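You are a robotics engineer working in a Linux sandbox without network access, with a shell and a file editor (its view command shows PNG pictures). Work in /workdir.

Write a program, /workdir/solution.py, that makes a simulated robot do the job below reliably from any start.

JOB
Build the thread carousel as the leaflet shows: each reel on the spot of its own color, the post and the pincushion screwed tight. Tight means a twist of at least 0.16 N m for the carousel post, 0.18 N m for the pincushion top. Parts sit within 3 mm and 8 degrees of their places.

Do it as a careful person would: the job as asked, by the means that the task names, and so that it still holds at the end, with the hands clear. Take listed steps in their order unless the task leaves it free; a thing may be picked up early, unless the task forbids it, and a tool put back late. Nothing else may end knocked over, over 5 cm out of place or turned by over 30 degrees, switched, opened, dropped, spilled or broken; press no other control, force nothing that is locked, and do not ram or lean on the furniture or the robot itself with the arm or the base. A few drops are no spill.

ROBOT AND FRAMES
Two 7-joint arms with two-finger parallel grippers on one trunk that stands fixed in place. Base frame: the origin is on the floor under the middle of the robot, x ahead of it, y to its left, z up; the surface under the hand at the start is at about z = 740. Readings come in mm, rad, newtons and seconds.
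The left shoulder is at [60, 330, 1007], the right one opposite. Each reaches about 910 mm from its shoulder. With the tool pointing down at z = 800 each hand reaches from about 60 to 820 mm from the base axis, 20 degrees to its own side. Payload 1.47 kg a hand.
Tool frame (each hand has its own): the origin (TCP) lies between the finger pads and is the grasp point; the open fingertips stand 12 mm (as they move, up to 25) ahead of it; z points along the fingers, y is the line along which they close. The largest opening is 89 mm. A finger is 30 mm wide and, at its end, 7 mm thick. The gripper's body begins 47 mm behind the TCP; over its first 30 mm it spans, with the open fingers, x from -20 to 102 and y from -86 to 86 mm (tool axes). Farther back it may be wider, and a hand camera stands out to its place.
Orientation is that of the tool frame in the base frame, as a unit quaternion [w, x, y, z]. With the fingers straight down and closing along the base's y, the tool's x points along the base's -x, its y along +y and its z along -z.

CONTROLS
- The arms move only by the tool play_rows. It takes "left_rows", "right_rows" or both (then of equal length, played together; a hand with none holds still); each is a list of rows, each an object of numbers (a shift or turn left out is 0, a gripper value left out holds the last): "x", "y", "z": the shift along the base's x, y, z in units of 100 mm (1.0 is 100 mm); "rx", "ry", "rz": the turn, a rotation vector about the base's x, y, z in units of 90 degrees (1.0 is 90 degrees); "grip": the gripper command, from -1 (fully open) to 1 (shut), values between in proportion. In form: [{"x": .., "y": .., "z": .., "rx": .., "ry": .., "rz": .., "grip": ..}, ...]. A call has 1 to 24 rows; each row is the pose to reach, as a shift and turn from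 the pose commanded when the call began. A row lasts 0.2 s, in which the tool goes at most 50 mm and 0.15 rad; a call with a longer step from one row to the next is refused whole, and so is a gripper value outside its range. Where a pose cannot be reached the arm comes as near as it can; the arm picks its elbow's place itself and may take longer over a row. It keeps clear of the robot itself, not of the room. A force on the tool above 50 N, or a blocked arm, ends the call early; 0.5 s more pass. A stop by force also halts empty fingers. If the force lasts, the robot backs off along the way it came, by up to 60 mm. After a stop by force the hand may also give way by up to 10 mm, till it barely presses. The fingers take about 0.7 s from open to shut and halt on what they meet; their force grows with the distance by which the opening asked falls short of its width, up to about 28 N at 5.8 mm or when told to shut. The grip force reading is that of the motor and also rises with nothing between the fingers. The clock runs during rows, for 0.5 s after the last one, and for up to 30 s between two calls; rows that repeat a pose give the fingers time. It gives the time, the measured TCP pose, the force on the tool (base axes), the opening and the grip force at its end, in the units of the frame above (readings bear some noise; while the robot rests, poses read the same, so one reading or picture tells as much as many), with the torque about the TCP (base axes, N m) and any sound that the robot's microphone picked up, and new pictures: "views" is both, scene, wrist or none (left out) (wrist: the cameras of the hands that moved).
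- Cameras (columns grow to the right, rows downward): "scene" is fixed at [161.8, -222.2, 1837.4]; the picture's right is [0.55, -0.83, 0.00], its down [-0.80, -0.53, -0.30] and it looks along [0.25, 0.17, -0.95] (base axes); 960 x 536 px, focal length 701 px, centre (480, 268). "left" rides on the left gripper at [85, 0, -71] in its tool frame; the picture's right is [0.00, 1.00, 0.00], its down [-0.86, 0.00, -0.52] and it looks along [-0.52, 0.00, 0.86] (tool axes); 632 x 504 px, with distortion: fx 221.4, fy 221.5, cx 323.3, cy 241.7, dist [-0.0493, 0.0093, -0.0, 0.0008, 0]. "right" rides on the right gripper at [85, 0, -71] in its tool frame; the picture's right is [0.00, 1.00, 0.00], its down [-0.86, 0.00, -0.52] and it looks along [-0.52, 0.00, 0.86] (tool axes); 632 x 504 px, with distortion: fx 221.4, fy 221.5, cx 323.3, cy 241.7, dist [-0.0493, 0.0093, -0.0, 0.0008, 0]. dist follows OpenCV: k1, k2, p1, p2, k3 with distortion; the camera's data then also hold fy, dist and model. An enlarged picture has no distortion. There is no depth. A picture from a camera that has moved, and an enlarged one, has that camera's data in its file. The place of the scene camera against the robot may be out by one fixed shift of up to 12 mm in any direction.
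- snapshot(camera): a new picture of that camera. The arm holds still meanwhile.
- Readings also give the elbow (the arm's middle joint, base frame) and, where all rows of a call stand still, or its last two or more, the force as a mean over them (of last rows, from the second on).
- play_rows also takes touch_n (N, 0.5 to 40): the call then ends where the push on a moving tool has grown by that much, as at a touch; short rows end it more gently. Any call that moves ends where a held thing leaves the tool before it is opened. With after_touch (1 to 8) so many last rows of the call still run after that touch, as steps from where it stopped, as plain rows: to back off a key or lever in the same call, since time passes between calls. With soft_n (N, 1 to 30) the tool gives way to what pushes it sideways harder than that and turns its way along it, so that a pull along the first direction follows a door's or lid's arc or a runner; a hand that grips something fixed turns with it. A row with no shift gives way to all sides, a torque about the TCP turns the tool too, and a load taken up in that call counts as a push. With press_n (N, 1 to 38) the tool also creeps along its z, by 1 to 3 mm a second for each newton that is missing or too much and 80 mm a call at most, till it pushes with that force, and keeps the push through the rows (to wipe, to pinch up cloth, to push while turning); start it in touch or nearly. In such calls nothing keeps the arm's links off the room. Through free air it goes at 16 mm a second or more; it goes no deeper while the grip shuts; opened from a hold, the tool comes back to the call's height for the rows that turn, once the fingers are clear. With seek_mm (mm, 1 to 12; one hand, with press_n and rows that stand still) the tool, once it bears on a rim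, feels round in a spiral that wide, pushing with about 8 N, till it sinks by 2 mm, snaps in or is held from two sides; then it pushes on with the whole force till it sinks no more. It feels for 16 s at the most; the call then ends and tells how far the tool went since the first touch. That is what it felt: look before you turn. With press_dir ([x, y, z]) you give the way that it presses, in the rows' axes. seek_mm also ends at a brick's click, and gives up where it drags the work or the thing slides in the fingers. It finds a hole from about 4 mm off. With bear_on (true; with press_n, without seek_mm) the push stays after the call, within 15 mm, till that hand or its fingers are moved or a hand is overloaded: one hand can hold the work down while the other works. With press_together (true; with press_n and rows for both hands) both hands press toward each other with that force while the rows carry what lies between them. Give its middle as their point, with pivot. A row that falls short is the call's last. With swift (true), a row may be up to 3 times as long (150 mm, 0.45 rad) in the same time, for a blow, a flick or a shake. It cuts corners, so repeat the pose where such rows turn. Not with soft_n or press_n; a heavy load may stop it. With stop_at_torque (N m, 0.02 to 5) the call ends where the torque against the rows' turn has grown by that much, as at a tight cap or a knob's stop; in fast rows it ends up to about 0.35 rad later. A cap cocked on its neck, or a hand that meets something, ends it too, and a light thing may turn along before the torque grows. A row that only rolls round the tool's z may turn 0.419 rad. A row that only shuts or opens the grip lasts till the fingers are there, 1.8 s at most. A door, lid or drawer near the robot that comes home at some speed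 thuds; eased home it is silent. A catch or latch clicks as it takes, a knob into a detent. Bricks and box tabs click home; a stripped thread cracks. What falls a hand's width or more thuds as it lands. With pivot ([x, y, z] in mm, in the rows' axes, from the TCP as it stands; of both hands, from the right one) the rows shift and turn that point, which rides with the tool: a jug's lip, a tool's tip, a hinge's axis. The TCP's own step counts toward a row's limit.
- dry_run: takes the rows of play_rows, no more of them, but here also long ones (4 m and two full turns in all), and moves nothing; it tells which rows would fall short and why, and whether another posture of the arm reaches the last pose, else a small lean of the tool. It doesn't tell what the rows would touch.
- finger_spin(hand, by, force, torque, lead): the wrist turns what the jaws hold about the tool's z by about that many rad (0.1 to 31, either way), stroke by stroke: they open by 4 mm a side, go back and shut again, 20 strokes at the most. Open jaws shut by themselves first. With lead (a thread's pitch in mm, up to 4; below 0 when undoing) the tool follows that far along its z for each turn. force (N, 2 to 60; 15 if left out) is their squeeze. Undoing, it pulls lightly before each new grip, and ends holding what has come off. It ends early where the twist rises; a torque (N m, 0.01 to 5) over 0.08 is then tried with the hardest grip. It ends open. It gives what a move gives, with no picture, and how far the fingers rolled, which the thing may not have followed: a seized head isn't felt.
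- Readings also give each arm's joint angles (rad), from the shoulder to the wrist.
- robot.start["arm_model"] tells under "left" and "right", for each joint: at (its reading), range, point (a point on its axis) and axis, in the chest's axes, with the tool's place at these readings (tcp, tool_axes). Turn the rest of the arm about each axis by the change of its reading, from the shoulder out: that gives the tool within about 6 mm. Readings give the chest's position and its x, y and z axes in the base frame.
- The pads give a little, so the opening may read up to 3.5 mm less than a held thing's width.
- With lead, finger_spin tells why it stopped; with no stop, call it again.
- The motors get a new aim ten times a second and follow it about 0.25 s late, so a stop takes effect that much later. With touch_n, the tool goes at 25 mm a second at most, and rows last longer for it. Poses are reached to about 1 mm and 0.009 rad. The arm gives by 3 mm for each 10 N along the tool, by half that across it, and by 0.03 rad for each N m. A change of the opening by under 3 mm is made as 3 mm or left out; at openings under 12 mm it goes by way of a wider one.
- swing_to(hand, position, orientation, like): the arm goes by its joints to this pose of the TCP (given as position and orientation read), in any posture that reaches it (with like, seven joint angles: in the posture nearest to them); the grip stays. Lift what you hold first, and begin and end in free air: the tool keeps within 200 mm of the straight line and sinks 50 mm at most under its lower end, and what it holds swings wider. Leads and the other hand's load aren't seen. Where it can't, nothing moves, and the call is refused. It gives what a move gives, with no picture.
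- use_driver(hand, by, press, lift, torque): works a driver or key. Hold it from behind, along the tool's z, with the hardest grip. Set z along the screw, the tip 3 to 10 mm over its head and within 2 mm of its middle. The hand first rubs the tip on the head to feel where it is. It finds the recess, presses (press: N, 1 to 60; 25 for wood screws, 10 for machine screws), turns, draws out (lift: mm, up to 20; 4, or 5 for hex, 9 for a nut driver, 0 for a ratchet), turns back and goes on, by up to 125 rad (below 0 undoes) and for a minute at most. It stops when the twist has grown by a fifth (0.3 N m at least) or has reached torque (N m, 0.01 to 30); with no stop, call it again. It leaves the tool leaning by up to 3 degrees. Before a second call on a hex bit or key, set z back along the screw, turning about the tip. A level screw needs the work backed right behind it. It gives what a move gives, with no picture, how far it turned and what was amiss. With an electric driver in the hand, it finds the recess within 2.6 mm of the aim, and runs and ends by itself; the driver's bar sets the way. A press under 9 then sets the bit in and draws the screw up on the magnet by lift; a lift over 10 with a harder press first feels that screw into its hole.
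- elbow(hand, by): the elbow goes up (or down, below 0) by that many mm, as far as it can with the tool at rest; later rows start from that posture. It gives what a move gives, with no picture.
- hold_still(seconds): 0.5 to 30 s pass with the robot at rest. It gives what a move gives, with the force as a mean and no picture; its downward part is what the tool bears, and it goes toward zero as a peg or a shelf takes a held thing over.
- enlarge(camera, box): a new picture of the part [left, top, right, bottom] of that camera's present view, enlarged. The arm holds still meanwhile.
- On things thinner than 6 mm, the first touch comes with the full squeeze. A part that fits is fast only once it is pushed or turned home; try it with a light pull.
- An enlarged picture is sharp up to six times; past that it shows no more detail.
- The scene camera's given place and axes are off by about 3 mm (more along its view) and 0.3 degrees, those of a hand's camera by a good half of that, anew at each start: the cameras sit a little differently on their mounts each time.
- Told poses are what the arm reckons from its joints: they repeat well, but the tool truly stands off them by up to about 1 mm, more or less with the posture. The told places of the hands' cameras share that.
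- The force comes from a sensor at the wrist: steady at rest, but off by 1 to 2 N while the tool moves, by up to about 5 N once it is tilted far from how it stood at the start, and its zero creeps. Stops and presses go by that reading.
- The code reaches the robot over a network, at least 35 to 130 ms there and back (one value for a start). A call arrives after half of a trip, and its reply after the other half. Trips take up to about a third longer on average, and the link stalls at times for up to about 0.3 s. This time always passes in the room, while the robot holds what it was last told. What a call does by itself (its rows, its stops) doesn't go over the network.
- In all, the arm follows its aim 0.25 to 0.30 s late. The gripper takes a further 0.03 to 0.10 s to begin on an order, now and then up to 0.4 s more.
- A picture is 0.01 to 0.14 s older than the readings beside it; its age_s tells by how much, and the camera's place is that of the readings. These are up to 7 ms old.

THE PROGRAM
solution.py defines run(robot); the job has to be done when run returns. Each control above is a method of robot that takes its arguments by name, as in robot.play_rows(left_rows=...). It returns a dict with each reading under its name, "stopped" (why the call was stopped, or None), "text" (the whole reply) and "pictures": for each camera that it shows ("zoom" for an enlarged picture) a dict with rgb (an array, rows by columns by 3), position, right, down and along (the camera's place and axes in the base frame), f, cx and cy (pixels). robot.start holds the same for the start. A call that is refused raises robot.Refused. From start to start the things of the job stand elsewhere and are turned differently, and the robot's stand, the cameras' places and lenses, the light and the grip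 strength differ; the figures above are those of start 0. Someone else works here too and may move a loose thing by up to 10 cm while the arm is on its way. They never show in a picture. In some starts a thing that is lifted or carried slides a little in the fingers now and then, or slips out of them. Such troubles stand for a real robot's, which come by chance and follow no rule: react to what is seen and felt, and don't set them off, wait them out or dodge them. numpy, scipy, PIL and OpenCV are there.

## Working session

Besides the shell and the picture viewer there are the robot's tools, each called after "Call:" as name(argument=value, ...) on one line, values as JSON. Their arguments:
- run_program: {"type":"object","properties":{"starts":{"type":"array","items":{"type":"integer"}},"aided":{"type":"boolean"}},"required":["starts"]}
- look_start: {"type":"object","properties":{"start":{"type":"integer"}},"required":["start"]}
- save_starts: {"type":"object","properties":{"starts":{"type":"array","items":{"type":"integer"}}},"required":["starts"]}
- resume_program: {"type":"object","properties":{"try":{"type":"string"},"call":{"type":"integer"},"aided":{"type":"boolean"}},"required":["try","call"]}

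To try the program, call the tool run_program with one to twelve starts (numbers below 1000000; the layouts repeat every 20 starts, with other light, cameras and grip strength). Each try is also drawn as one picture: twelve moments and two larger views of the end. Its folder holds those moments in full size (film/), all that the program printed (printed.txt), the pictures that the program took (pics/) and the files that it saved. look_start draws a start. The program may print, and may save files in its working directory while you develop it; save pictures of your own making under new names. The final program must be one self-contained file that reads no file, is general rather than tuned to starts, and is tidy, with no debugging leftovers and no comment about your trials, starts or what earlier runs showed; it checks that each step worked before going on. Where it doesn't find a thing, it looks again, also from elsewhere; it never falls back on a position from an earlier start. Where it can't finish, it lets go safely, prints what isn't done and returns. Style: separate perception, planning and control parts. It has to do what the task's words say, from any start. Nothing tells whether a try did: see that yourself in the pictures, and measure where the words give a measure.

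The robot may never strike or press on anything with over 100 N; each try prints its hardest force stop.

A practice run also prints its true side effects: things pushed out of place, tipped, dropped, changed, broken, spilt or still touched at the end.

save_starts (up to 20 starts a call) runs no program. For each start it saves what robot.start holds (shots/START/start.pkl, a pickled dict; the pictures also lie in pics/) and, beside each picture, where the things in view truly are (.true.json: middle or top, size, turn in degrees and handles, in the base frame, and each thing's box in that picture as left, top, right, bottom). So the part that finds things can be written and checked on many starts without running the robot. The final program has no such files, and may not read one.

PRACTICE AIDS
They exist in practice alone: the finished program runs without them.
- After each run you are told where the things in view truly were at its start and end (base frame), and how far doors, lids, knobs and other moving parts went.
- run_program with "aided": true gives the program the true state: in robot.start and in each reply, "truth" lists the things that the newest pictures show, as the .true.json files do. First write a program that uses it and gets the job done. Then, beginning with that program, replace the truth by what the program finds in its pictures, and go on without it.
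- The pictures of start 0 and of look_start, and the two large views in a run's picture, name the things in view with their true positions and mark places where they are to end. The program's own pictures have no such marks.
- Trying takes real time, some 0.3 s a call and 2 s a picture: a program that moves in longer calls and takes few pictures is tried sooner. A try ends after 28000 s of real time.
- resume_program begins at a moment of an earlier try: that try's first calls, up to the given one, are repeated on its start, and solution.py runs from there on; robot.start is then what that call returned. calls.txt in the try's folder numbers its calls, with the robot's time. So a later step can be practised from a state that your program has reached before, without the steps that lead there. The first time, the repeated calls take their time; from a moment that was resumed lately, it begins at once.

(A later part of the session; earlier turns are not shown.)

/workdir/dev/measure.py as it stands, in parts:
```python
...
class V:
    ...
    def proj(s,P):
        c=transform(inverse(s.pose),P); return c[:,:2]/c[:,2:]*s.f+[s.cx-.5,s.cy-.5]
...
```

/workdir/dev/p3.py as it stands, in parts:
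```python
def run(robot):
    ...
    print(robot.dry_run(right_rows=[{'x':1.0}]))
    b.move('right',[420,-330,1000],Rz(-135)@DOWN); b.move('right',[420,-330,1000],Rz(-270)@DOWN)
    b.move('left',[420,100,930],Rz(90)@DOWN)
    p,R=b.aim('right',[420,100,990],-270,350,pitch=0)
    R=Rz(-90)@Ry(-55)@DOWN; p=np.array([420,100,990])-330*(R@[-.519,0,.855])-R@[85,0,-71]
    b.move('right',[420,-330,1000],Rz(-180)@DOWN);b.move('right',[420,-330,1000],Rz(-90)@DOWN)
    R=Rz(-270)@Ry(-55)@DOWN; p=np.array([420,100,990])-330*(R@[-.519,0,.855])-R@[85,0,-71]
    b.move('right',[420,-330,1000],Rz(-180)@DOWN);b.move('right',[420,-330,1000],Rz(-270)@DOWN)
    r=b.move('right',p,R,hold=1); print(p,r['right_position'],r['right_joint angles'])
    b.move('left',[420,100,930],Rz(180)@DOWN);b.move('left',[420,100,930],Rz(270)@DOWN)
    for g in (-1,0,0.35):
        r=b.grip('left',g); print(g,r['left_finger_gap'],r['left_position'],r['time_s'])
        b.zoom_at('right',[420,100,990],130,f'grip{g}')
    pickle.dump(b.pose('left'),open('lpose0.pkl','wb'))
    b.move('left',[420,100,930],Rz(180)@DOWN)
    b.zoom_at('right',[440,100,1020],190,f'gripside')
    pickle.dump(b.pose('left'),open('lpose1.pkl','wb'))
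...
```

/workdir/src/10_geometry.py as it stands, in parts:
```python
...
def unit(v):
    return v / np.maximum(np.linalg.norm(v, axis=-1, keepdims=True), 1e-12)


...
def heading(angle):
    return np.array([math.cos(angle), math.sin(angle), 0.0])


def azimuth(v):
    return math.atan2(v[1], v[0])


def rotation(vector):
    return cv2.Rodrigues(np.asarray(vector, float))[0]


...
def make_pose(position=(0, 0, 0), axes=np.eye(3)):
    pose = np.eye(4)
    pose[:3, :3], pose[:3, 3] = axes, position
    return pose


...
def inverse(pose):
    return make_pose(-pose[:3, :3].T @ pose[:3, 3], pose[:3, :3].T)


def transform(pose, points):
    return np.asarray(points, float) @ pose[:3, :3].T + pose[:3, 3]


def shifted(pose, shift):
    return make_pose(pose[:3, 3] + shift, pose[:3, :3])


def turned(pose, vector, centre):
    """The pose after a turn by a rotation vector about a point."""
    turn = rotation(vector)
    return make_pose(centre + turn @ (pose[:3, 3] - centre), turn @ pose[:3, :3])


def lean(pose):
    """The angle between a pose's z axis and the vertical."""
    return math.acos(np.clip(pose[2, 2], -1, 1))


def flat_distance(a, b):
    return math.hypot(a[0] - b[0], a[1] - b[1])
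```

```bash
cd /workdir
cat > dev/m_col.py <<'EOF'
exec(open('/workdir/dev/measure.py').read())
def at(v,P,w=2):
    u=v.proj(np.array([P],float))[0]
    if not(5<u[0]<626 and 5<u[1]<498): return None
    x,y=int(round(u[0])),int(round(u[1])); return np.median(v.img[y-w:y+w+1,x-w:x+w+1].reshape(-1,3),0)
def table(v):
    g=np.array([[x,y,740] for x in range(240,640,15) for y in range(-600,600,15)],float)
    c=transform(inverse(v.pose),g); g=g[c[:,2]>10]; u=v.proj(g); ok=(u[:,0]>0)&(u[:,0]<631)&(u[:,1]>0)&(u[:,1]<503)
    return np.median(v.img[u[ok,1].astype(int),u[ok,0].astype(int)],0)
for i in (0,1,2,4,6):
  for h in 'lr':
    vs=[V(f'runs/007_start{i}/s{h}{k}{ab}') for k in range(3) for ab in 'ab']
    print(i,h,*[table(v).round().astype(int) for v in vs], 'ratio', [round(float(np.median(vs[k].img[:,480:630]/vs[k+1].img[:,4:154])),2) for k in (0,2,4)])
ims=[]
for i in range(10):
    v=V(f'runs/007_start{i}/'+('sr0b' if i in(3,5) else 'leaf'))
    ims.append(cv2.resize(v.rgb[...,::-1],(474,378)))
import os
EOF
python3 dev/m_col.py; python3 - <<'EOF'
import cv2,numpy as np,glob
# find the "from above" panel in each start's pictures by matching against the sharp copy
ref=cv2.imread('/workdir/runs/002_start9/leaf6.png')[80:400,420:840]
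sift=cv2.SIFT_create(); full=cv2.imread('/workdir/runs/002_start9/leaf6.png')
k0,d0=sift.detectAndCompute(cv2.resize(full,None,fx=.5,fy=.5,interpolation=cv2.INTER_AREA),None)
out=[]
for i in range(10):
    best=None
    for f in glob.glob(f'/workdir/runs/007_start{i}/s*.png')+[f'/workdir/runs/007_start{i}/leaf.png']:
        im=cv2.imread(f); k,d=sift.detectAndCompute(im,None)
        if d is None or len(k)<10: continue
        m=[a for a,b in cv2.BFMatcher().knnMatch(d0,d,k=2) if a.distance<.8*b.distance]
        if len(m)<8: continue
        H,inl=cv2.findHomography(np.float32([k0[a.queryIdx].pt for a in m])*2,np.float32([k[a.trainIdx].pt for a in m]),cv2.RANSAC,3)
        if H is None: continue
        w=cv2.warpPerspective(im,H,(960,536),flags=cv2.WARP_INVERSE_MAP|cv2.INTER_CUBIC)[100:400,470:790]
        s=inl.sum()*((w.sum(2)>0).mean()>.85)
        if best is None or s>best[0]: best=(s,w)
    out.append(best[1] if best else np.zeros((300,320,3),np.uint8))
cv2.imwrite('/workdir/tmp/m.png',np.vstack([np.hstack(out[:5]),np.hstack(out[5:])]))
EOF
```

```text
0 l [160 142 119] [179 155 130] [185 165 139] [188 167 141] [176 157 132] [181 163 139] ratio [0.93, 1.02, 1.01]
0 r [180 165 136] [166 154 125] [174 163 135] [156 146 119] [165 154 127] [158 148 118] ratio [1.03, 1.06, 0.97]
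1 l [146 139 121] [172 158 139] [151 146 128] [166 160 141] [156 151 133] [167 162 144] ratio [0.91, 0.93, 0.97]
1 r [173 147 120] [186 161 131] [169 147 122] [183 159 130] [166 144 118] [162 141 114] ratio [0.88, 0.88, 0.99]
2 l [144 119 110] [138 129 115] [152 146 129] [162 156 139] [170 165 148] [179 170 152] ratio [1.13, 1.0, 0.98]
2 r [154 145 128] [139 131 115] [139 131 113] [133 127 109] [129 121 104] [119 111  94] ratio [1.04, 1.01, 1.05]
4 l [107  93  78] [121 101  87] [123 108  94] [138 123 108] [137 123 108] [137 124 109] ratio [1.07, 0.96, 1.01]
4 r [119  98  85] [120 106  90] [123 111  96] [116 104  90] [129 118 103] [121 109  94] ratio [0.92, 1.04, 1.04]
6 l [118 107  95] [145 126 115] [154 144 133] [152 144 135] [157 149 140] [167 160 149] ratio [0.98, 1.05, 0.95]
6 r [146 120 109] [122 110  97] [148 136 122] [139 127 113] [146 136 121] [130 120 105] ratio [1.12, 1.03, 1.08]
```

View /workdir/tmp/m.png

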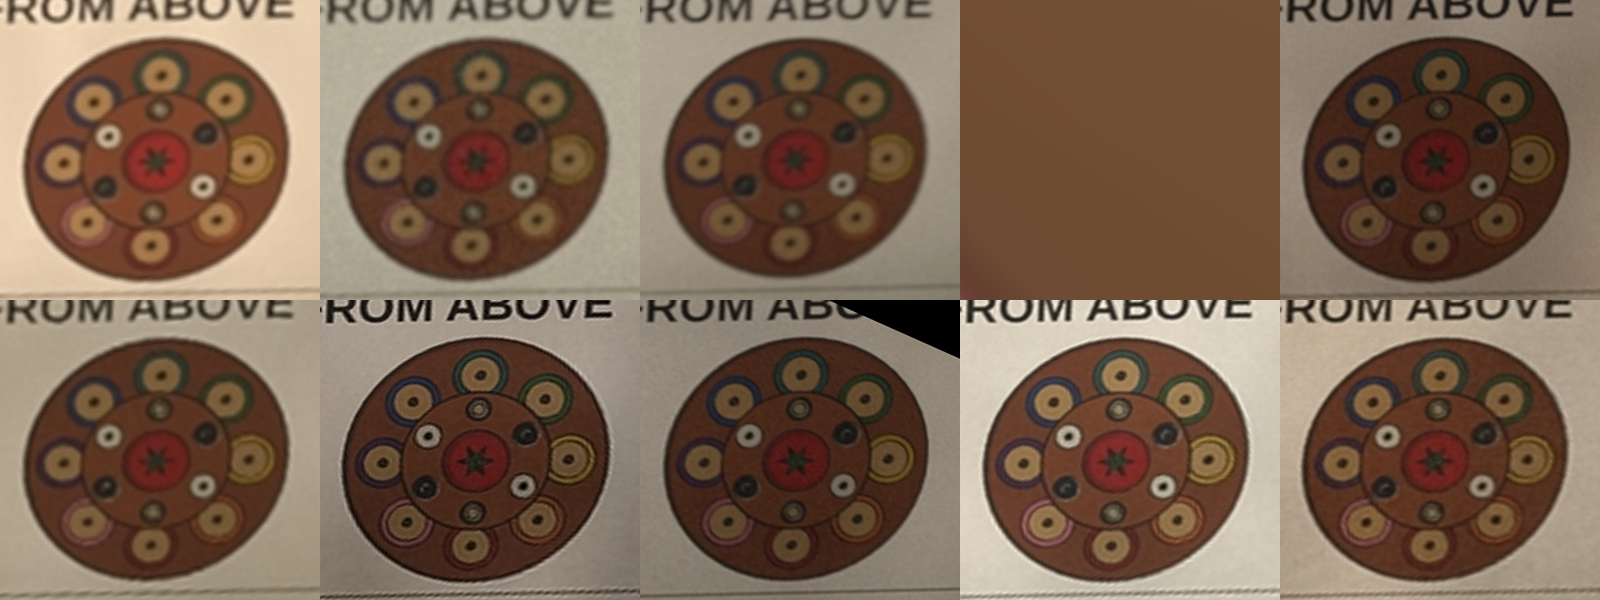

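```bash
cd /workdir
cat > src/15_shapes.py <<'EOF'
class Lathe:
    """A body of revolution about a line parallel to z.

    Its profile runs from the bottom to the top. A row is (radius, height, material of the face
    that leads on to the next row). Rows listed in `smooth` show no crease, only an outline.
    """

    def __init__(self, profile, smooth=(), at=(0.0, 0.0)):
        self.r, self.z = np.array([row[:2] for row in profile], float).T
        self.materials = [row[2] for row in profile[:-1]]
        self.at = np.array([at[0], at[1], 0.0])
        self.smooth = smooth
        steps = np.column_stack([np.diff(self.r), np.diff(self.z)])
        self.lengths = np.linalg.norm(steps, axis=1)
        self.normals = unit(steps[:, ::-1] * [1, -1])
        self.levels = np.linspace(self.z.min(), self.z.max(), 400)
        self.radii = np.zeros_like(self.levels)
        for i in np.flatnonzero(steps[:, 1] > 0):
            between = np.interp(self.levels, self.z[i:i + 2], self.r[i:i + 2], left=0, right=0)
            self.radii = np.maximum(self.radii, between)

    @staticmethod
    def _around(radius, spacing):
        count = max(6, int(math.tau * radius / spacing))
        angles = (np.arange(count) + 0.37) * math.tau / count
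        return np.column_stack([np.cos(angles), np.sin(angles), np.zeros(count)])

    def _along(self, face, spacing):
        count = max(1, round(self.lengths[face] / spacing))
        share = (np.arange(count) + 0.5) / count
        return (np.interp(share, (0, 1), values[face:face + 2]) for values in (self.r, self.z))

    def _normal(self, face, outward):
        radial, axial = self.normals[np.clip(face, 0, len(self.normals) - 1)]
        return radial * outward + axial * Z

    def faces(self, spacing):
        """Yields (material, points, normals, area of each point) for rings that cover the surface."""
        for face, material in enumerate(self.materials):
            radii, heights = self._along(face, spacing)
            for radius, height in zip(radii, heights):
                outward = self._around(radius, spacing)
                area = math.tau * radius * self.lengths[face] / (len(radii) * len(outward))
                yield material, self.at + radius * outward + height * Z, self._normal(face, outward), area

    def edges(self, eye, spacing):
        """Yields (points, tangents) along the creases and outlines that face the eye."""
        for i in np.flatnonzero(self.r > 0):
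            outward = self._around(self.r[i], spacing)
            ring = self.at + self.r[i] * outward + self.z[i] * Z
            below, above = ((self._normal(face, outward) * (eye - ring)).sum(1) > 0 for face in (i - 1, i))
            seen = below != above if i in self.smooth else below | above
            yield ring[seen], np.cross(Z, outward[seen])
        offset = eye - self.at
        for face in np.flatnonzero((self.normals[:, 0] > 0.05) & (self.lengths > 0.8 * spacing)):
            radial, axial = self.normals[face]
            cosine = (self.r[face] - axial / radial * (offset[2] - self.z[face])) / (math.hypot(*offset[:2]) + 1e-6)
            if abs(cosine) < 1:
                radii, heights = self._along(face, spacing)
                for side in (-1, 1):
                    outward = heading(azimuth(offset) + side * math.acos(cosine))
                    line = self.at + np.outer(radii, outward) + np.outer(heights, Z)
                    yield line, np.tile(radial * Z - axial * outward, (len(line), 1))

    def hides(self, points, eye, slack=0.25):
        """Which of the points lie behind this body, as seen from the eye."""
        hidden = np.zeros(len(points), bool)
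        if self.levels[-1] - self.levels[0] <= 2 * slack:
            return hidden
        rays, start = unit(eye - points), points - self.at
        flat = np.maximum((rays[:, :2] ** 2).sum(1), 1e-9)
        nearest = -(start[:, :2] * rays[:, :2]).sum(1) / flat
        miss = ((start[:, :2] + nearest[:, None] * rays[:, :2]) ** 2).sum(1)
        half = np.sqrt(np.maximum(self.r.max() ** 2 - miss, 0) / flat)
        rise = np.where(np.abs(rays[:, 2]) < 1e-6, 1e-6, rays[:, 2])
        low, high = np.sort([(self.levels[0] + slack - start[:, 2]) / rise,
                             (self.levels[-1] - slack - start[:, 2]) / rise], axis=0)
        enter = np.maximum(np.maximum(nearest - half, low), 0)
        leave = np.minimum(nearest + half, high)
        crossing = np.flatnonzero(leave > enter)
        if len(crossing):
            depth = np.linspace(enter[crossing], leave[crossing], 24).T
            path = start[crossing, None] + depth[..., None] * rays[crossing, None]
            radius = np.minimum(np.interp(path[..., 2] - slack, self.levels, self.radii),
                                np.interp(path[..., 2] + slack, self.levels, self.radii))
            hidden[crossing] = (np.hypot(path[..., 0], path[..., 1]) < radius - slack).any(1)
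        return hidden


def box_distances(points, boxes):
    """Distance of each point from each axis-aligned box, given as (low corner, high corner)."""
    outside = np.maximum(boxes[:, 0] - points[:, None], points[:, None] - boxes[:, 1])
    return np.linalg.norm(np.maximum(outside, 0), axis=2) + np.minimum(outside.max(2), 0)


def boxes_hide(points, eye, boxes):
    """Which of the points lie behind any of the boxes, as seen from the eye."""
    rays = points - eye
    rays = np.where(np.abs(rays) < 1e-9, 1e-9, rays)[:, None]
    low, high = (boxes[:, 0] - eye) / rays, (boxes[:, 1] - eye) / rays
    enter, leave = np.minimum(low, high).max(2), np.maximum(low, high).min(2)
    return ((enter < leave) & (enter < 1) & (leave > 0)).any(1)


EOF
cat > src/20_parts.py <<'EOF'
# =============================================================================
# The kit, the leaflet's plan, and the hand
# =============================================================================

class Kind:
    """A sort of part. Its origin is the middle of its foot, its z axis points up when it is mounted.

    mark     materials by which it is first noticed, with the radius and height of their patch
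    grip     (width between the pads, height of the fingertips) when it is taken from above
    waist    (width, height) at which it is taken when it lies on its side
    leans    angles of its axis from the vertical at which it can rest, other than upright
    repeats  how often its looks repeat in one turn about its axis; 0 if it is round
    """

    def __init__(self, name, solids, mark, grip=None, waist=None, leans=(), repeats=0):
        self.name, self.solids, self.grip, self.waist, self.repeats = name, solids, grip, waist, repeats
        self.mark_materials, self.mark_radius, self.mark_height = mark
        self.leans = [angle * DEG for angle in leans]
        self.radius = solids[0].r.max()
        self.height = max(solid.z.max() for solid in solids)
        self.size = math.hypot(self.radius, self.height / 2)
        self.middle = self.height / 2 * Z
        rings = [ring for solid in solids for ring in solid.faces(self.size / 6) if ring[0]]
        counts = [len(ring[1]) for ring in rings]
        self.skin_materials = np.repeat([ring[0] for ring in rings], counts)
        self.skin_points = np.vstack([ring[1] for ring in rings])
        self.skin_normals = np.vstack([ring[2] for ring in rings])
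        self.skin_areas = np.repeat([ring[3] for ring in rings], counts)
        self.hull = np.vstack([ring[1] for solid in solids for ring in solid.faces(6)])

    def hides(self, points, eye):
        return np.any([solid.hides(points, eye) for solid in self.solids], axis=0)

    def resting(self, place, tip=0.0, yaw=0.0):
        """The pose with the middle over the place, resting at its height, the axis tipped toward the yaw."""
        axes = rotation(yaw * Z) @ rotation(tip * Y)
        lowest = min((solid.z * math.cos(tip) - (solid.r + np.linalg.norm(solid.at)) * math.sin(tip)).min()
                     for solid in self.solids)
        return make_pose(place - (axes @ self.middle) * [1, 1, 0] - lowest * Z, axes)


def spool(bore, rim, core, flange, height, material, winding):
    return Lathe([(0, 0, "bore"), (bore, 0, material), (rim, 0, material), (rim, flange, material),
                  (core, flange, winding), (core, height - flange, material), (rim, height - flange, material),
                  (rim, height, material), (bore, height, "bore"), (0, height)],
                 smooth=(3, 4, 5, 6) if winding == material else (3, 5))


def peg(radius, foot, shoulder, tip, top, material, at=(0, 0)):
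    return Lathe([(radius, foot, material), (radius, shoulder, material), (tip, top, material), (0, top)], (1,), at)


COLOURS = ("teal", "blue", "purple", "pink", "red", "orange", "yellow", "green")
BASE_TOP, STUD_TOP, BASE_PEG_TOP, SPOT_RADIUS = 24.0, 38.0, 60.0, 21.4
TIER_TOP, TIER_PEG_TOP, POST_SHOULDER = 7.0, 21.0, 86.0
SPOTS = [74.0 * heading(k * math.tau / 8) + BASE_TOP * Z for k in range(8)]
TIER_PEGS = [45.0 * heading(k * math.tau / 6) + TIER_TOP * Z for k in range(6)]

BASE = Kind("base",
            [Lathe([(0, 0, None), (100.5, 0, "wood"), (102.5, 2, "wood"), (102.5, 22, "wood"),
                    (100.7, BASE_TOP, "wood"), (51, BASE_TOP, "wood"), (0, BASE_TOP)], smooth=(1, 2, 3, 4, 5)),
             peg(3.75, BASE_TOP, 37, 3, STUD_TOP, None)]
            + [peg(3, BASE_TOP, 57, 1.5, BASE_PEG_TOP, None, spot) for spot in SPOTS]
            + [Lathe([(SPOT_RADIUS, BASE_TOP, None), (0, BASE_TOP)], at=spot) for spot in SPOTS],
            mark=(("wood",) + COLOURS, 95, BASE_TOP), repeats=8)
POST = Kind("post",
            [Lathe([(0, 0, "bore"), (4.5, 0, "wood"), (18.3, 0, "wood"), (19, 0.8, "wood"), (19, 15.8, "wood"),
                    (18.2, 16.5, "wood"), (15, 16.5, "wood"), (15, 22.3, "wood"), (11.2, 29, "wood"),
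                    (13.5, 52, "wood"), (11.1, 73.4, "wood"), (14.9, 79.7, "wood"), (14.9, 85.7, "wood"),
                    (4, 85.7, None), (4, 159, None), (3, 160, None), (0, 160)], smooth=(2, 5, 6, 7, 8, 9, 14))],
            mark=(("wood",), 11, 25), grip=(8, 118), waist=(27, 51), leans=(93.4,))
REEL = Kind("reel", [spool(3.55, 16, 15, 4, 46, "beech", "thread")],
            mark=(("beech",) + COLOURS, 13, 40), grip=(32, 22), waist=(32, 33), leans=(90,))
TIER = Kind("upper tier",
            [Lathe([(0, 0, "bore"), (4.5, 0, "wood"), (60, 0, "wood"), (60, 6.2, "wood"), (59.2, TIER_TOP, "wood"),
                    (15, TIER_TOP, "wood"), (15, 21.3, "wood"), (14.3, 22, "wood"), (4.9, 22, "bore"), (0, 22)],
                   smooth=(4, 7))]
            + [peg(2.4, TIER_TOP, 18.5, 1.1, TIER_PEG_TOP, None, place) for place in TIER_PEGS],
            mark=(("wood",), 55, TIER_TOP), grip=(30, 9.5), repeats=6)
BLACK_BOBBIN, WHITE_BOBBIN = (Kind(f"{shade} bobbin", [spool(2.95, 10.5, 9.5, 1, 12, shade, shade)],
                                   mark=((shade,), 9, 12), grip=(21, 2), waist=(21, 6), leans=(90,))
                              for shade in ("black", "white"))
THIMBLE = Kind("thimble",
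               [Lathe([(0, 0, None), (9.7, 0, "brass"), (9.7, 2, "brass"), (9, 3.3, "brass"), (8, 19, "brass"),
                       (5, 22, "brass"), (0, 22)], smooth=(2, 3, 5))],
               mark=(("brass",), 7, 14), grip=(18, 5), waist=(18, 11), leans=(95.5,))
RIBBON = Kind("ribbon roll", [spool(4.55, 26, 25, 1.5, 20, "white", "ribbon")],
              mark=(("white", "ribbon"), 22, 20), grip=(52, 9), waist=(52, 10), leans=(90,))
TAPE = Kind("tape measure",
            [Lathe([(0, 0, "bore"), (4.55, 0, "yellow"), (23.3, 0, "yellow"), (24, 0.8, "yellow"), (24, 19.2, "yellow"),
                    (23.3, 20, "yellow"), (4.9, 20, "bore"), (0, 20)], smooth=(2, 4))],
            mark=(("yellow",), 21, 20), grip=(48, 5), waist=(48, 10), leans=(90,))
PINCUSHION = Kind("pincushion",
                  [Lathe([(0, 0, "wood"), (15.6, 0, "wood"), (15.6, 16, "red"), (25.1, 23.1, "red"), (26.8, 33.9, "red"),
                          (21, 45.3, "red"), (10.3, 49, None), (0, 49)], smooth=(2, 3, 4, 5, 6))],
                  mark=(("red",), 22, 36), grip=(53.6, 22), waist=(53.6, 32), leans=(68,))
KIT = {BASE: 1, TIER: 1, POST: 1, PINCUSHION: 1, TAPE: 1, RIBBON: 1, REEL: 8, THIMBLE: 2, BLACK_BOBBIN: 2,
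       WHITE_BOBBIN: 2}


class Thing:
    """One part and where it is: in the room, or on the part that carries it."""

    def __init__(self, kind, pose, colour=None, carrier=None):
        self.kind, self.local, self.colour, self.carrier = kind, pose, colour, carrier

    def __str__(self):
        return f"{self.colour} {self.kind.name}" if self.colour else self.kind.name

    @property
    def pose(self):
        return self.carrier.pose @ self.local if self.carrier else self.local

    @pose.setter
    def pose(self, pose):
        self.local = inverse(self.carrier.pose) @ pose if self.carrier else pose

    @property
    def middle(self):
        return transform(self.pose, self.kind.middle)

    @property
    def standing(self):
        return lean(self.pose) < 25 * DEG

    def hull(self):
        return transform(self.pose, self.kind.hull)

    def hides(self, points, eye):
        into = inverse(self.pose)
        return self.kind.hides(transform(into, points), transform(into, eye))


FULL_GAP = 88.8
TOOL_DOWN = np.diag([-1.0, 1.0, -1.0])
HAND_BODY = [((-27, -53, -100), (27, 53, -46)), ((-38, -50, -185), (38, 50, -100)),
             ((-61, -18, -122), (-30, 18, -80)), ((-55, -55, -300), (55, 55, -185))]
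HAND_CAMERA = [((74, -24, -103), (113, 24, -60)), ((35, -10, -130), (85, 10, -86))]


def fingertip(gap):
    """How far the fingertips stand ahead of the TCP: they swing on 55 mm links."""
    return math.sqrt(55 ** 2 - (gap / 2 - 8.9) ** 2) - 30


def hand_boxes(gap, camera=True):
    """The hand as boxes in the tool frame."""
    tip, boxes = fingertip(gap), []
    for half_width, inner, outer, front, back in ((15, 0, 7, 0, 45), (9, 7, 14, 11, 45), (15, 0, 23, 38, 62),
                                                  (7, 0, 36, 52, 72), (7, 0, 50, 66, 100)):
        boxes += [((-half_width, gap / 2 + inner, tip - back), (half_width, gap / 2 + outer, tip - front)),
                  ((-half_width, -gap / 2 - outer, tip - back), (half_width, -gap / 2 - inner, tip - front))]
    return np.array(boxes + HAND_BODY + (HAND_CAMERA if camera else []), float)


EOF
cat > src/30_vision.py <<'EOF'
# =============================================================================
# Perception: pictures, and the fitting of known shapes to them
# =============================================================================

# Colours relative to the table's: (red less green, green less blue, each over the sum of the three;
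# their spreads; least and greatest brightness).
MATERIALS = {
    "wood": (0.21, 0.05, 0.06, 0.05, 0.25, 1.0),
    "beech": (0.09, 0.13, 0.04, 0.05, 0.45, 1.5),
    "brass": (0.02, 0.10, 0.03, 0.04, 0.45, 1.3),
    "black": (0.0, -0.02, 0.06, 0.06, 0.0, 0.45),
    "white": (0.0, -0.01, 0.03, 0.03, 1.1, 3.0),
    "ribbon": (0.19, -0.10, 0.07, 0.05, 0.35, 1.3),
    "bore": (0.05, 0.05, 0.3, 0.3, 0.0, 0.7),
    "teal": (-0.25, -0.03, 0.08, 0.06, 0.15, 0.9),
    "blue": (-0.13, -0.27, 0.07, 0.08, 0.15, 0.9),
    "purple": (0.10, -0.27, 0.07, 0.08, 0.15, 0.9),
    "pink": (0.16, -0.09, 0.05, 0.05, 0.5, 1.6),
    "red": (0.42, -0.02, 0.12, 0.05, 0.2, 1.0),
    "orange": (0.26, 0.15, 0.07, 0.06, 0.4, 1.3),
    "yellow": (0.09, 0.33, 0.05, 0.09, 0.4, 1.4),
    "green": (-0.17, 0.14, 0.07, 0.07, 0.15, 0.9),
}


def colour_features(colours):
    total = colours.sum(-1)
    return ((colours[..., 0] - colours[..., 1]) / (total + 0.05),
            (colours[..., 1] - colours[..., 2]) / (total + 0.05), total / 3)


def colour_misfit(features, material):
    """Squared distance, in spreads, of colours from a material."""
    if material == "thread":
        return np.min([colour_misfit(features, colour) for colour in COLOURS], axis=0)
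    redness, yellowness, brightness = features
    red, yellow, red_spread, yellow_spread, least, greatest = MATERIALS[material]
    beyond = np.maximum(np.maximum(least - brightness, brightness - greatest), 0)
    return ((redness - red) / red_spread) ** 2 + ((yellowness - yellow) / yellow_spread) ** 2 + (beyond / 0.08) ** 2


def sample(image, pixels):
    """Bilinear samples of an image at an array of (column, row) pairs."""
    grid = np.atleast_2d(pixels).astype(np.float32)
    grid = grid[None] if grid.ndim == 2 else grid
    found = cv2.remap(image, grid[..., 0], grid[..., 1], cv2.INTER_LINEAR, borderMode=cv2.BORDER_REPLICATE)
    return found.reshape(pixels.shape[:-1] + image.shape[2:])


class Camera:
    """What has been learnt of a hand's camera: how it truly sits, and how it renders the table's colour."""

    def __init__(self):
        self.correction = np.eye(4)
        self.table_colour = np.full(3, 150.0)


class View:
    """An enlarged picture from a hand's camera, which is free of distortion."""

    def __init__(self, picture, camera, tool, gap):
        self.camera, self.tool, self.gap = camera, tool, gap
        self.told = camera_pose(picture)
        self.rgb = np.asarray(picture["rgb"], np.uint8)
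        self.focal = picture["f"]
        self.centre = np.array([picture["cx"], picture["cy"]]) - 0.5
        self._directions = {}

    @property
    def pose(self):
        return self.told @ self.camera.correction

    @property
    def eye(self):
        return self.pose[:3, 3]

    @cached_property
    def image(self):
        return cv2.GaussianBlur(self.rgb.astype(np.float32), (0, 0), 1.0) / self.camera.table_colour.astype(np.float32)

    def project(self, points):
        local = transform(inverse(self.pose), points)
        return local[..., :2] / np.maximum(local[..., 2:], 1e-3) * self.focal + self.centre

    def rays(self, pixels):
        flat = (pixels - self.centre) / self.focal
        return unit(np.column_stack([flat, np.ones(len(flat))])) @ self.pose[:3, :3].T

    def scale(self, point):
        """Pixels to the mm at a point."""
        return self.focal / max(transform(inverse(self.pose), point)[2], 1.0)

    def frames(self, points):
        pixels = self.project(points)
        return ((pixels > 4) & (pixels < np.array(self.rgb.shape[1::-1]) - 5)).all(-1)

    def shows(self, points, others=()):
        """Which of the points lie in the picture, hidden neither by the hand nor by the other things."""
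        into = inverse(self.tool)
        boxes = hand_boxes(self.gap, camera=False)
        boxes[:, 0, ::2] -= 1
        boxes[:, 1, ::2] += 1
        shown = self.frames(points) & ~boxes_hide(transform(into, points), transform(into, self.eye), boxes)
        for other in others:
            shown &= ~other.hides(points, self.eye)
        return shown

    def edge_directions(self, blur):
        """For each pixel the doubled angle of its gradient, as a vector whose length is 1 on a clear edge."""
        blur = 2 ** (round(2 * math.log2(max(blur, 1.0))) / 2)
        if blur not in self._directions:
            soft = cv2.GaussianBlur(np.log(self.image + 0.2), (0, 0), blur)
            down, across = np.gradient(soft, axis=(0, 1))
            xx, yy, xy = (across * across).sum(2), (down * down).sum(2), (across * down).sum(2)
            self._directions[blur] = np.dstack([xx - yy, 2 * xy]) / (xx + yy + (0.05 / blur) ** 2)[..., None]
        return self._directions[blur]

    def nearest_edges(self, pixels, normals, reach):
        """How far along each normal the likeliest edge lies, in pixels, and its contrast."""
        steps = np.arange(-reach - 1, reach + 1.01, 0.5)
        colours = sample(self.image, pixels[:, None] + steps[:, None] * normals[:, None])
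        slope = np.linalg.norm(colours[:, 2:] - colours[:, :-2], axis=2)
        before, here, after = slope[:, :-2], slope[:, 1:-1], slope[:, 2:]
        merit = np.where((here > before) & (here >= after), here * np.exp(-0.5 * (steps[2:-2] / (0.6 * reach)) ** 2), 0)
        best = np.arange(len(pixels)), merit.argmax(1)
        bend = np.minimum(before[best] - 2 * here[best] + after[best], -1e-9)
        offsets = steps[2:-2][best[1]] + np.clip(0.25 * (before[best] - after[best]) / bend, -0.25, 0.25)
        return offsets, np.where(merit[best] > 0, here[best] / (colours[:, 2:-2][best].mean(1) + 0.2), 0)


def camera_pose(picture):
    left, _, right = np.linalg.svd(np.column_stack([picture["right"], picture["down"], picture["along"]]))
    return make_pose(picture["position"], left @ right)


def outline(view, kind, pose, others, spacing):
    """The points of a part's edges that a view shows, with their pixels and their normals in the picture."""
    eye = transform(inverse(pose), view.eye)
    pieces = [piece for solid in kind.solids for piece in solid.edges(eye, spacing)]
    points, tangents = (np.vstack(column) for column in zip(*pieces))
    shown = ~kind.hides(points, eye)
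    points, tangents = transform(pose, points[shown]), tangents[shown] @ pose[:3, :3].T
    shown = view.shows(points, others)
    points, tangents = points[shown], tangents[shown]
    pixels = view.project(points)
    along = unit(view.project(points + 0.01 * tangents) - pixels)
    return points, pixels, along[:, ::-1] * [1, -1]


def skin(view, kind, pose, others=()):
    """The points of a part's surface that a view shows, with their materials and their areas in the picture."""
    eye = transform(inverse(pose), view.eye)
    facing = (kind.skin_normals * unit(eye - kind.skin_points)).sum(1)
    points = transform(pose, kind.skin_points)
    shown = (facing > 0.15) & ~kind.hides(kind.skin_points, eye) & view.shows(points, others)
    return points[shown], kind.skin_materials[shown], (facing * kind.skin_areas)[shown]


def colour_match(view, points, materials, areas):
    """The share of a surface that has its proper colours. The points may come for several poses at once."""
    if not len(materials):
        return np.zeros(points.shape[:-2])
    colours = sample(view.image, view.project(points))
    match = np.zeros(points.shape[:-1])
    for material in set(materials):
        chosen = materials == material
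        match[..., chosen] = 1 / (1 + (colour_misfit(colour_features(colours[..., chosen, :]), material) / 4) ** 2)
    return match @ areas / areas.sum()


def search(view, kind, poses, shifts, step, others=()):
    """The pose and shift, of those given, at which edges and colours agree best; and how well they do."""
    best, best_merit = poses[0], -math.inf
    for pose in poses:
        points, _, normals = outline(view, kind, pose, others, max(kind.size / 9, 2 * step))
        if len(points) < 12:
            continue
        field_ = view.edge_directions(0.6 * step * view.scale(transform(pose, kind.middle)))
        doubled = np.column_stack([normals[:, 0] ** 2 - normals[:, 1] ** 2, 2 * normals[:, 0] * normals[:, 1]])
        merits = (sample(field_, view.project(points + shifts[:, None])) * doubled).sum(2).mean(1)
        leaders = np.argsort(-merits)[:40]
        points, materials, areas = skin(view, kind, pose, others)
        merits = merits[leaders] + 0.5 * colour_match(view, points + shifts[leaders, None], materials, areas)
        if merits.max() > best_merit:
            best, best_merit = shifted(pose, shifts[leaders[merits.argmax()]]), merits.max()
    return best, best_merit


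def grid(reach, step, first=X, second=Y):
    ticks = np.arange(-round(reach / step), round(reach / step) + 1) * step
    return (ticks[:, None, None] * first + ticks[:, None] * second).reshape(-1, 3)


@dataclass
class Fit:
    """A part's pose as fitted to a view; the shares of its edges and of its colours that were found."""
    pose: np.ndarray
    edges: float = 0.0
    colours: float = 0.0

    @property
    def quality(self):
        return self.edges * math.sqrt(self.colours)


def refine(view, kind, pose, spreads, slack, others=(), axes=np.eye(3)):
    """Moves a pose, which may be off by `slack`, onto the edges in a view.

    `spreads` tell how far it may shift along the given axes and turn about them.
    """
    scale = view.scale(transform(pose, kind.middle))
    spacing = max(kind.size / 22, 4 / scale)
    stiffness, moved = np.diag(1 / np.square(spreads)), np.zeros(6)
    for reach in np.geomspace(max(slack * scale, 3.0), 2.5, 5):
        points, pixels, normals = outline(view, kind, pose, others, spacing)
        if len(points) < 12:
            return Fit(pose)
        offsets, contrast = view.nearest_edges(pixels, normals, reach)
        middle = transform(pose, kind.middle)
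        pulls = np.column_stack([((view.project(points + 0.01 * axis) - pixels) * normals).sum(1) * 100
                                 for axis in axes.T])
        jacobian = np.hstack([pulls, np.cross((points - middle) @ axes, pulls)])
        trust, change = 0.3 * np.clip(contrast / 0.08 - 0.15, 0, 1), np.zeros(6)
        for _ in range(6):
            weights = trust / (1 + ((offsets - jacobian @ change) / (0.35 * reach)) ** 2) ** 2
            change = np.linalg.solve(jacobian.T @ (jacobian * weights[:, None]) + stiffness,
                                     jacobian.T @ (weights * offsets) - stiffness @ moved)
        moved += change
        pose = shifted(turned(pose, axes @ change[3:], middle), axes @ change[:3])
    _, pixels, normals = outline(view, kind, pose, others, spacing)
    if len(pixels) < 12:
        return Fit(pose)
    tolerance = max(0.9, 0.25 * scale)
    offsets, contrast = view.nearest_edges(pixels, normals, 3 * tolerance)
    found = (np.abs(offsets) < tolerance) * np.clip(contrast / 0.03 - 0.5, 0, 1)
    return Fit(pose, found.mean(), float(colour_match(view, *skin(view, kind, pose, others))))


EOF
cat > src/00_head.py <<'EOF'
import math
from dataclasses import dataclass
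from functools import cached_property

import cv2
import numpy as np
from scipy.optimize import least_squares, linear_sum_assignment
from scipy.spatial.transform import Rotation


EOF
cat > dev/lib.py <<'EOF'
import sys,pickle,glob,os,time,json
for f in sorted(glob.glob('/workdir/src/*.py')): exec(compile(open(f).read(),f,'exec'))
np.set_printoptions(precision=2,suppress=True,linewidth=180)
def load(path,cam=None):
    d=pickle.load(open(path+'.pkl','rb')); d['rgb']=cv2.imread(path+'.png')[...,::-1].copy()
    v=View(d,cam or Camera(),make_pose(d['tcp'],d['R']),d['gap']); v.name=path; v.d=d; return v
def truth(i):
    th={}
    for f in glob.glob(f'/workdir/shots/{i%20}/pics/*.true.json'):
        for t in json.load(open(f))['things']: th[(t['name'],tuple(t['centre']))]=t
    return list(th)
def draw(view,things,others=()):
    im=view.rgb[...,::-1].copy()
    for kind,pose in things:
        sc=view.scale(transform(pose,kind.middle))
        for u in outline(view,kind,pose,others,max(6/sc,.5))[1]: cv2.circle(im,(int(round(u[0])),int(round(u[1]))),1,(255,255,0),-1)
    return im
def mont(ims,out,cols,w=None):
    ims=list(ims)
    if w: ims=[cv2.resize(i,(w,int(w*ims[0].shape[0]/ims[0].shape[1])),interpolation=cv2.INTER_AREA) for i in ims]
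    while len(ims)%cols: ims.append(ims[0]*0)
    cv2.imwrite(out,np.vstack([np.hstack(ims[i:i+cols]) for i in range(0,len(ims),cols)]))
def tablecol(views):
    g=np.array([[x,y,740] for x in range(250,620,12) for y in range(-600,600,12)],float)
    return np.median(np.vstack([sample(v.rgb,v.project(g[v.frames(g)])) for v in views if v.frames(g).any()]),0)
def survey_views(run):
    out=[]
    for h in 'lr':
        cam=Camera(); vs=[load(f'{run}/s{h}{k}{ab}',cam) for k in range(3) for ab in 'ab']; cam.table_colour=tablecol(vs); out+=vs
    return out
EOF
cat > dev/t_col.py <<'EOF'
exec(open('/workdir/dev/lib.py').read())
import collections
K={'quilting thread reel':[REEL],'upper tier':[TIER],'brass thimble':[THIMBLE],'wound bobbin':[BLACK_BOBBIN,WHITE_BOBBIN],'ribbon roll':[RIBBON]}
st=collections.defaultdict(list); q=collections.defaultdict(list); t0=time.time(); n=0
for i in range(10):
    vs=survey_views(f'runs/007_start{i}')
    for name,c in truth(i):
        for v in vs:
            P=np.array([c[0],c[1],740.])
            k=K[name][0]
            if not v.shows(transform(k.resting(P),k.hull)).all(): continue
            res=[]
            for k in K[name]:
                poses=[k.resting(P,0,y) for y in (np.arange(0,60,6)*DEG if k.repeats else [0])]
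                p,m=search(v,k,poses,grid(8,1),1); res.append((refine(v,k,p,[5,5,2,.003,.003,.1],1.5),k,m)); n+=1
            f,k,m=max(res,key=lambda r:r[0].quality)
            q[k.name].append((f.edges,f.colours,m,flat_distance(f.pose[:3,3],P),f.pose[2,3]-740))
            pts,mats,ar=skin(v,k,f.pose); col=sample(v.image,v.project(pts))
            for mm in set(mats):
                s=mats==mm
                if ar[s].sum()<(60 if mm!='bore' else 5): continue
                ft=np.array(colour_features(col[s])); 
                key=k.name+':'+mm
                med=np.median(ft,1)
                if mm=='thread': key='thread:'+min(COLOURS,key=lambda cc:colour_misfit(med,cc))
                st[key].append(med)
print((time.time()-t0)/n)
for k in sorted(q): a=np.array(q[k]); print(k,len(a),'edges',np.percentile(a[:,0],[0,10,50]),'col',np.percentile(a[:,1],[0,10,50]),'merit',np.percentile(a[:,2],[0,10,50]),'err',np.percentile(a[:,3],[50,100]),'dz',np.percentile(a[:,4],[0,50,100]))
for k in sorted(st): a=np.array(st[k]); print(k,len(a),*[np.percentile(a[:,j],[2,50,98]) for j in range(3)])
EOF
python3 dev/t_col.py
```

```text
0.03810014518052801
black bobbin 28 edges [0.6  0.78 0.85] col [0.98 0.99 1.  ] merit [1.16 1.21 1.26] err [1.96 5.3 ] dz [-0.5  -0.17  0.14]
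reel 114 edges [0.63 0.74 0.84] col [0.68 0.75 0.84] merit [0.95 1.01 1.11] err [2.11 4.77] dz [-1.91 -0.45  0.68]
ribbon roll 18 edges [0.72 0.76 0.79] col [0.86 0.88 0.9 ] merit [1.08 1.15 1.18] err [2.02 3.09] dz [-2.43 -0.83  0.94]
thimble 44 edges [0.56 0.7  0.85] col [0.69 0.82 0.88] merit [0.73 0.94 1.04] err [1.91 6.48] dz [-0.25  0.05  0.29]
upper tier 13 edges [0.76 0.8  0.87] col [0.66 0.81 0.89] merit [0.82 0.91 0.97] err [1.97 3.3 ] dz [-3.4  -0.05  1.86]
white bobbin 39 edges [0.67 0.73 0.81] col [0.67 0.72 0.8 ] merit [0.95 1.02 1.11] err [1.9  3.37] dz [-0.4  -0.15  0.27]
black bobbin:black 28 [-0.01  0.    0.01] [-0.03 -0.01  0.  ] [0.23 0.32 0.42]
black bobbin:bore 28 [-0.    0.01  0.05] [-0.02  0.01  0.06] [0.05 0.1  0.17]
reel:beech 114 [0.05 0.06 0.07] [0.08 0.09 0.1 ] [0.73 0.88 1.04]
reel:bore 114 [0.06 0.11 0.15] [0.08 0.16 0.2 ] [0.12 0.21 0.35]
ribbon roll:bore 18 [-0.01  0.    0.02] [-0.01 -0.    0.01] [0.17 0.36 0.52]
ribbon roll:ribbon 16 [0.09 0.11 0.13] [-0.05 -0.04 -0.03] [0.52 0.59 0.68]
ribbon roll:white 18 [-0.01 -0.01 -0.  ] [-0.02 -0.01 -0.01] [1.13 1.21 1.52]
thimble:brass 44 [0.01 0.02 0.03] [0.04 0.06 0.07] [0.62 0.71 0.82]
thread:blue 10 [-0.07 -0.05 -0.03] [-0.19 -0.15 -0.12] [0.36 0.43 0.46]
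thread:green 16 [-0.12 -0.1  -0.05] [0.08 0.11 0.13] [0.31 0.35 0.49]
thread:orange 10 [0.15 0.2  0.22] [0.07 0.11 0.13] [0.44 0.48 0.61]
thread:pink 17 [0.08 0.14 0.17] [-0.08 -0.05 -0.01] [0.45 0.64 0.81]
thread:purple 10 [0.04 0.07 0.09] [-0.18 -0.14 -0.09] [0.35 0.38 0.53]
thread:red 11 [0.18 0.29 0.32] [0.   0.01 0.02] [0.35 0.38 0.41]
thread:teal 10 [-0.15 -0.13 -0.08] [-0.02 -0.01 -0.  ] [0.33 0.4  0.51]
thread:yellow 13 [0.06 0.07 0.07] [0.18 0.21 0.24] [0.55 0.57 0.68]
upper tier:bore 13 [0.1  0.24 0.34] [0.06 0.09 0.13] [0.05 0.14 0.19]
upper tier:wood 13 [0.12 0.15 0.16] [0.02 0.04 0.05] [0.45 0.55 0.6 ]
white bobbin:bore 39 [-0.01  0.    0.02] [-0.01  0.    0.02] [0.31 0.48 0.76]
white bobbin:white 39 [-0.01 -0.    0.  ] [-0.02 -0.01 -0.  ] [0.96 1.16 1.4 ]
```

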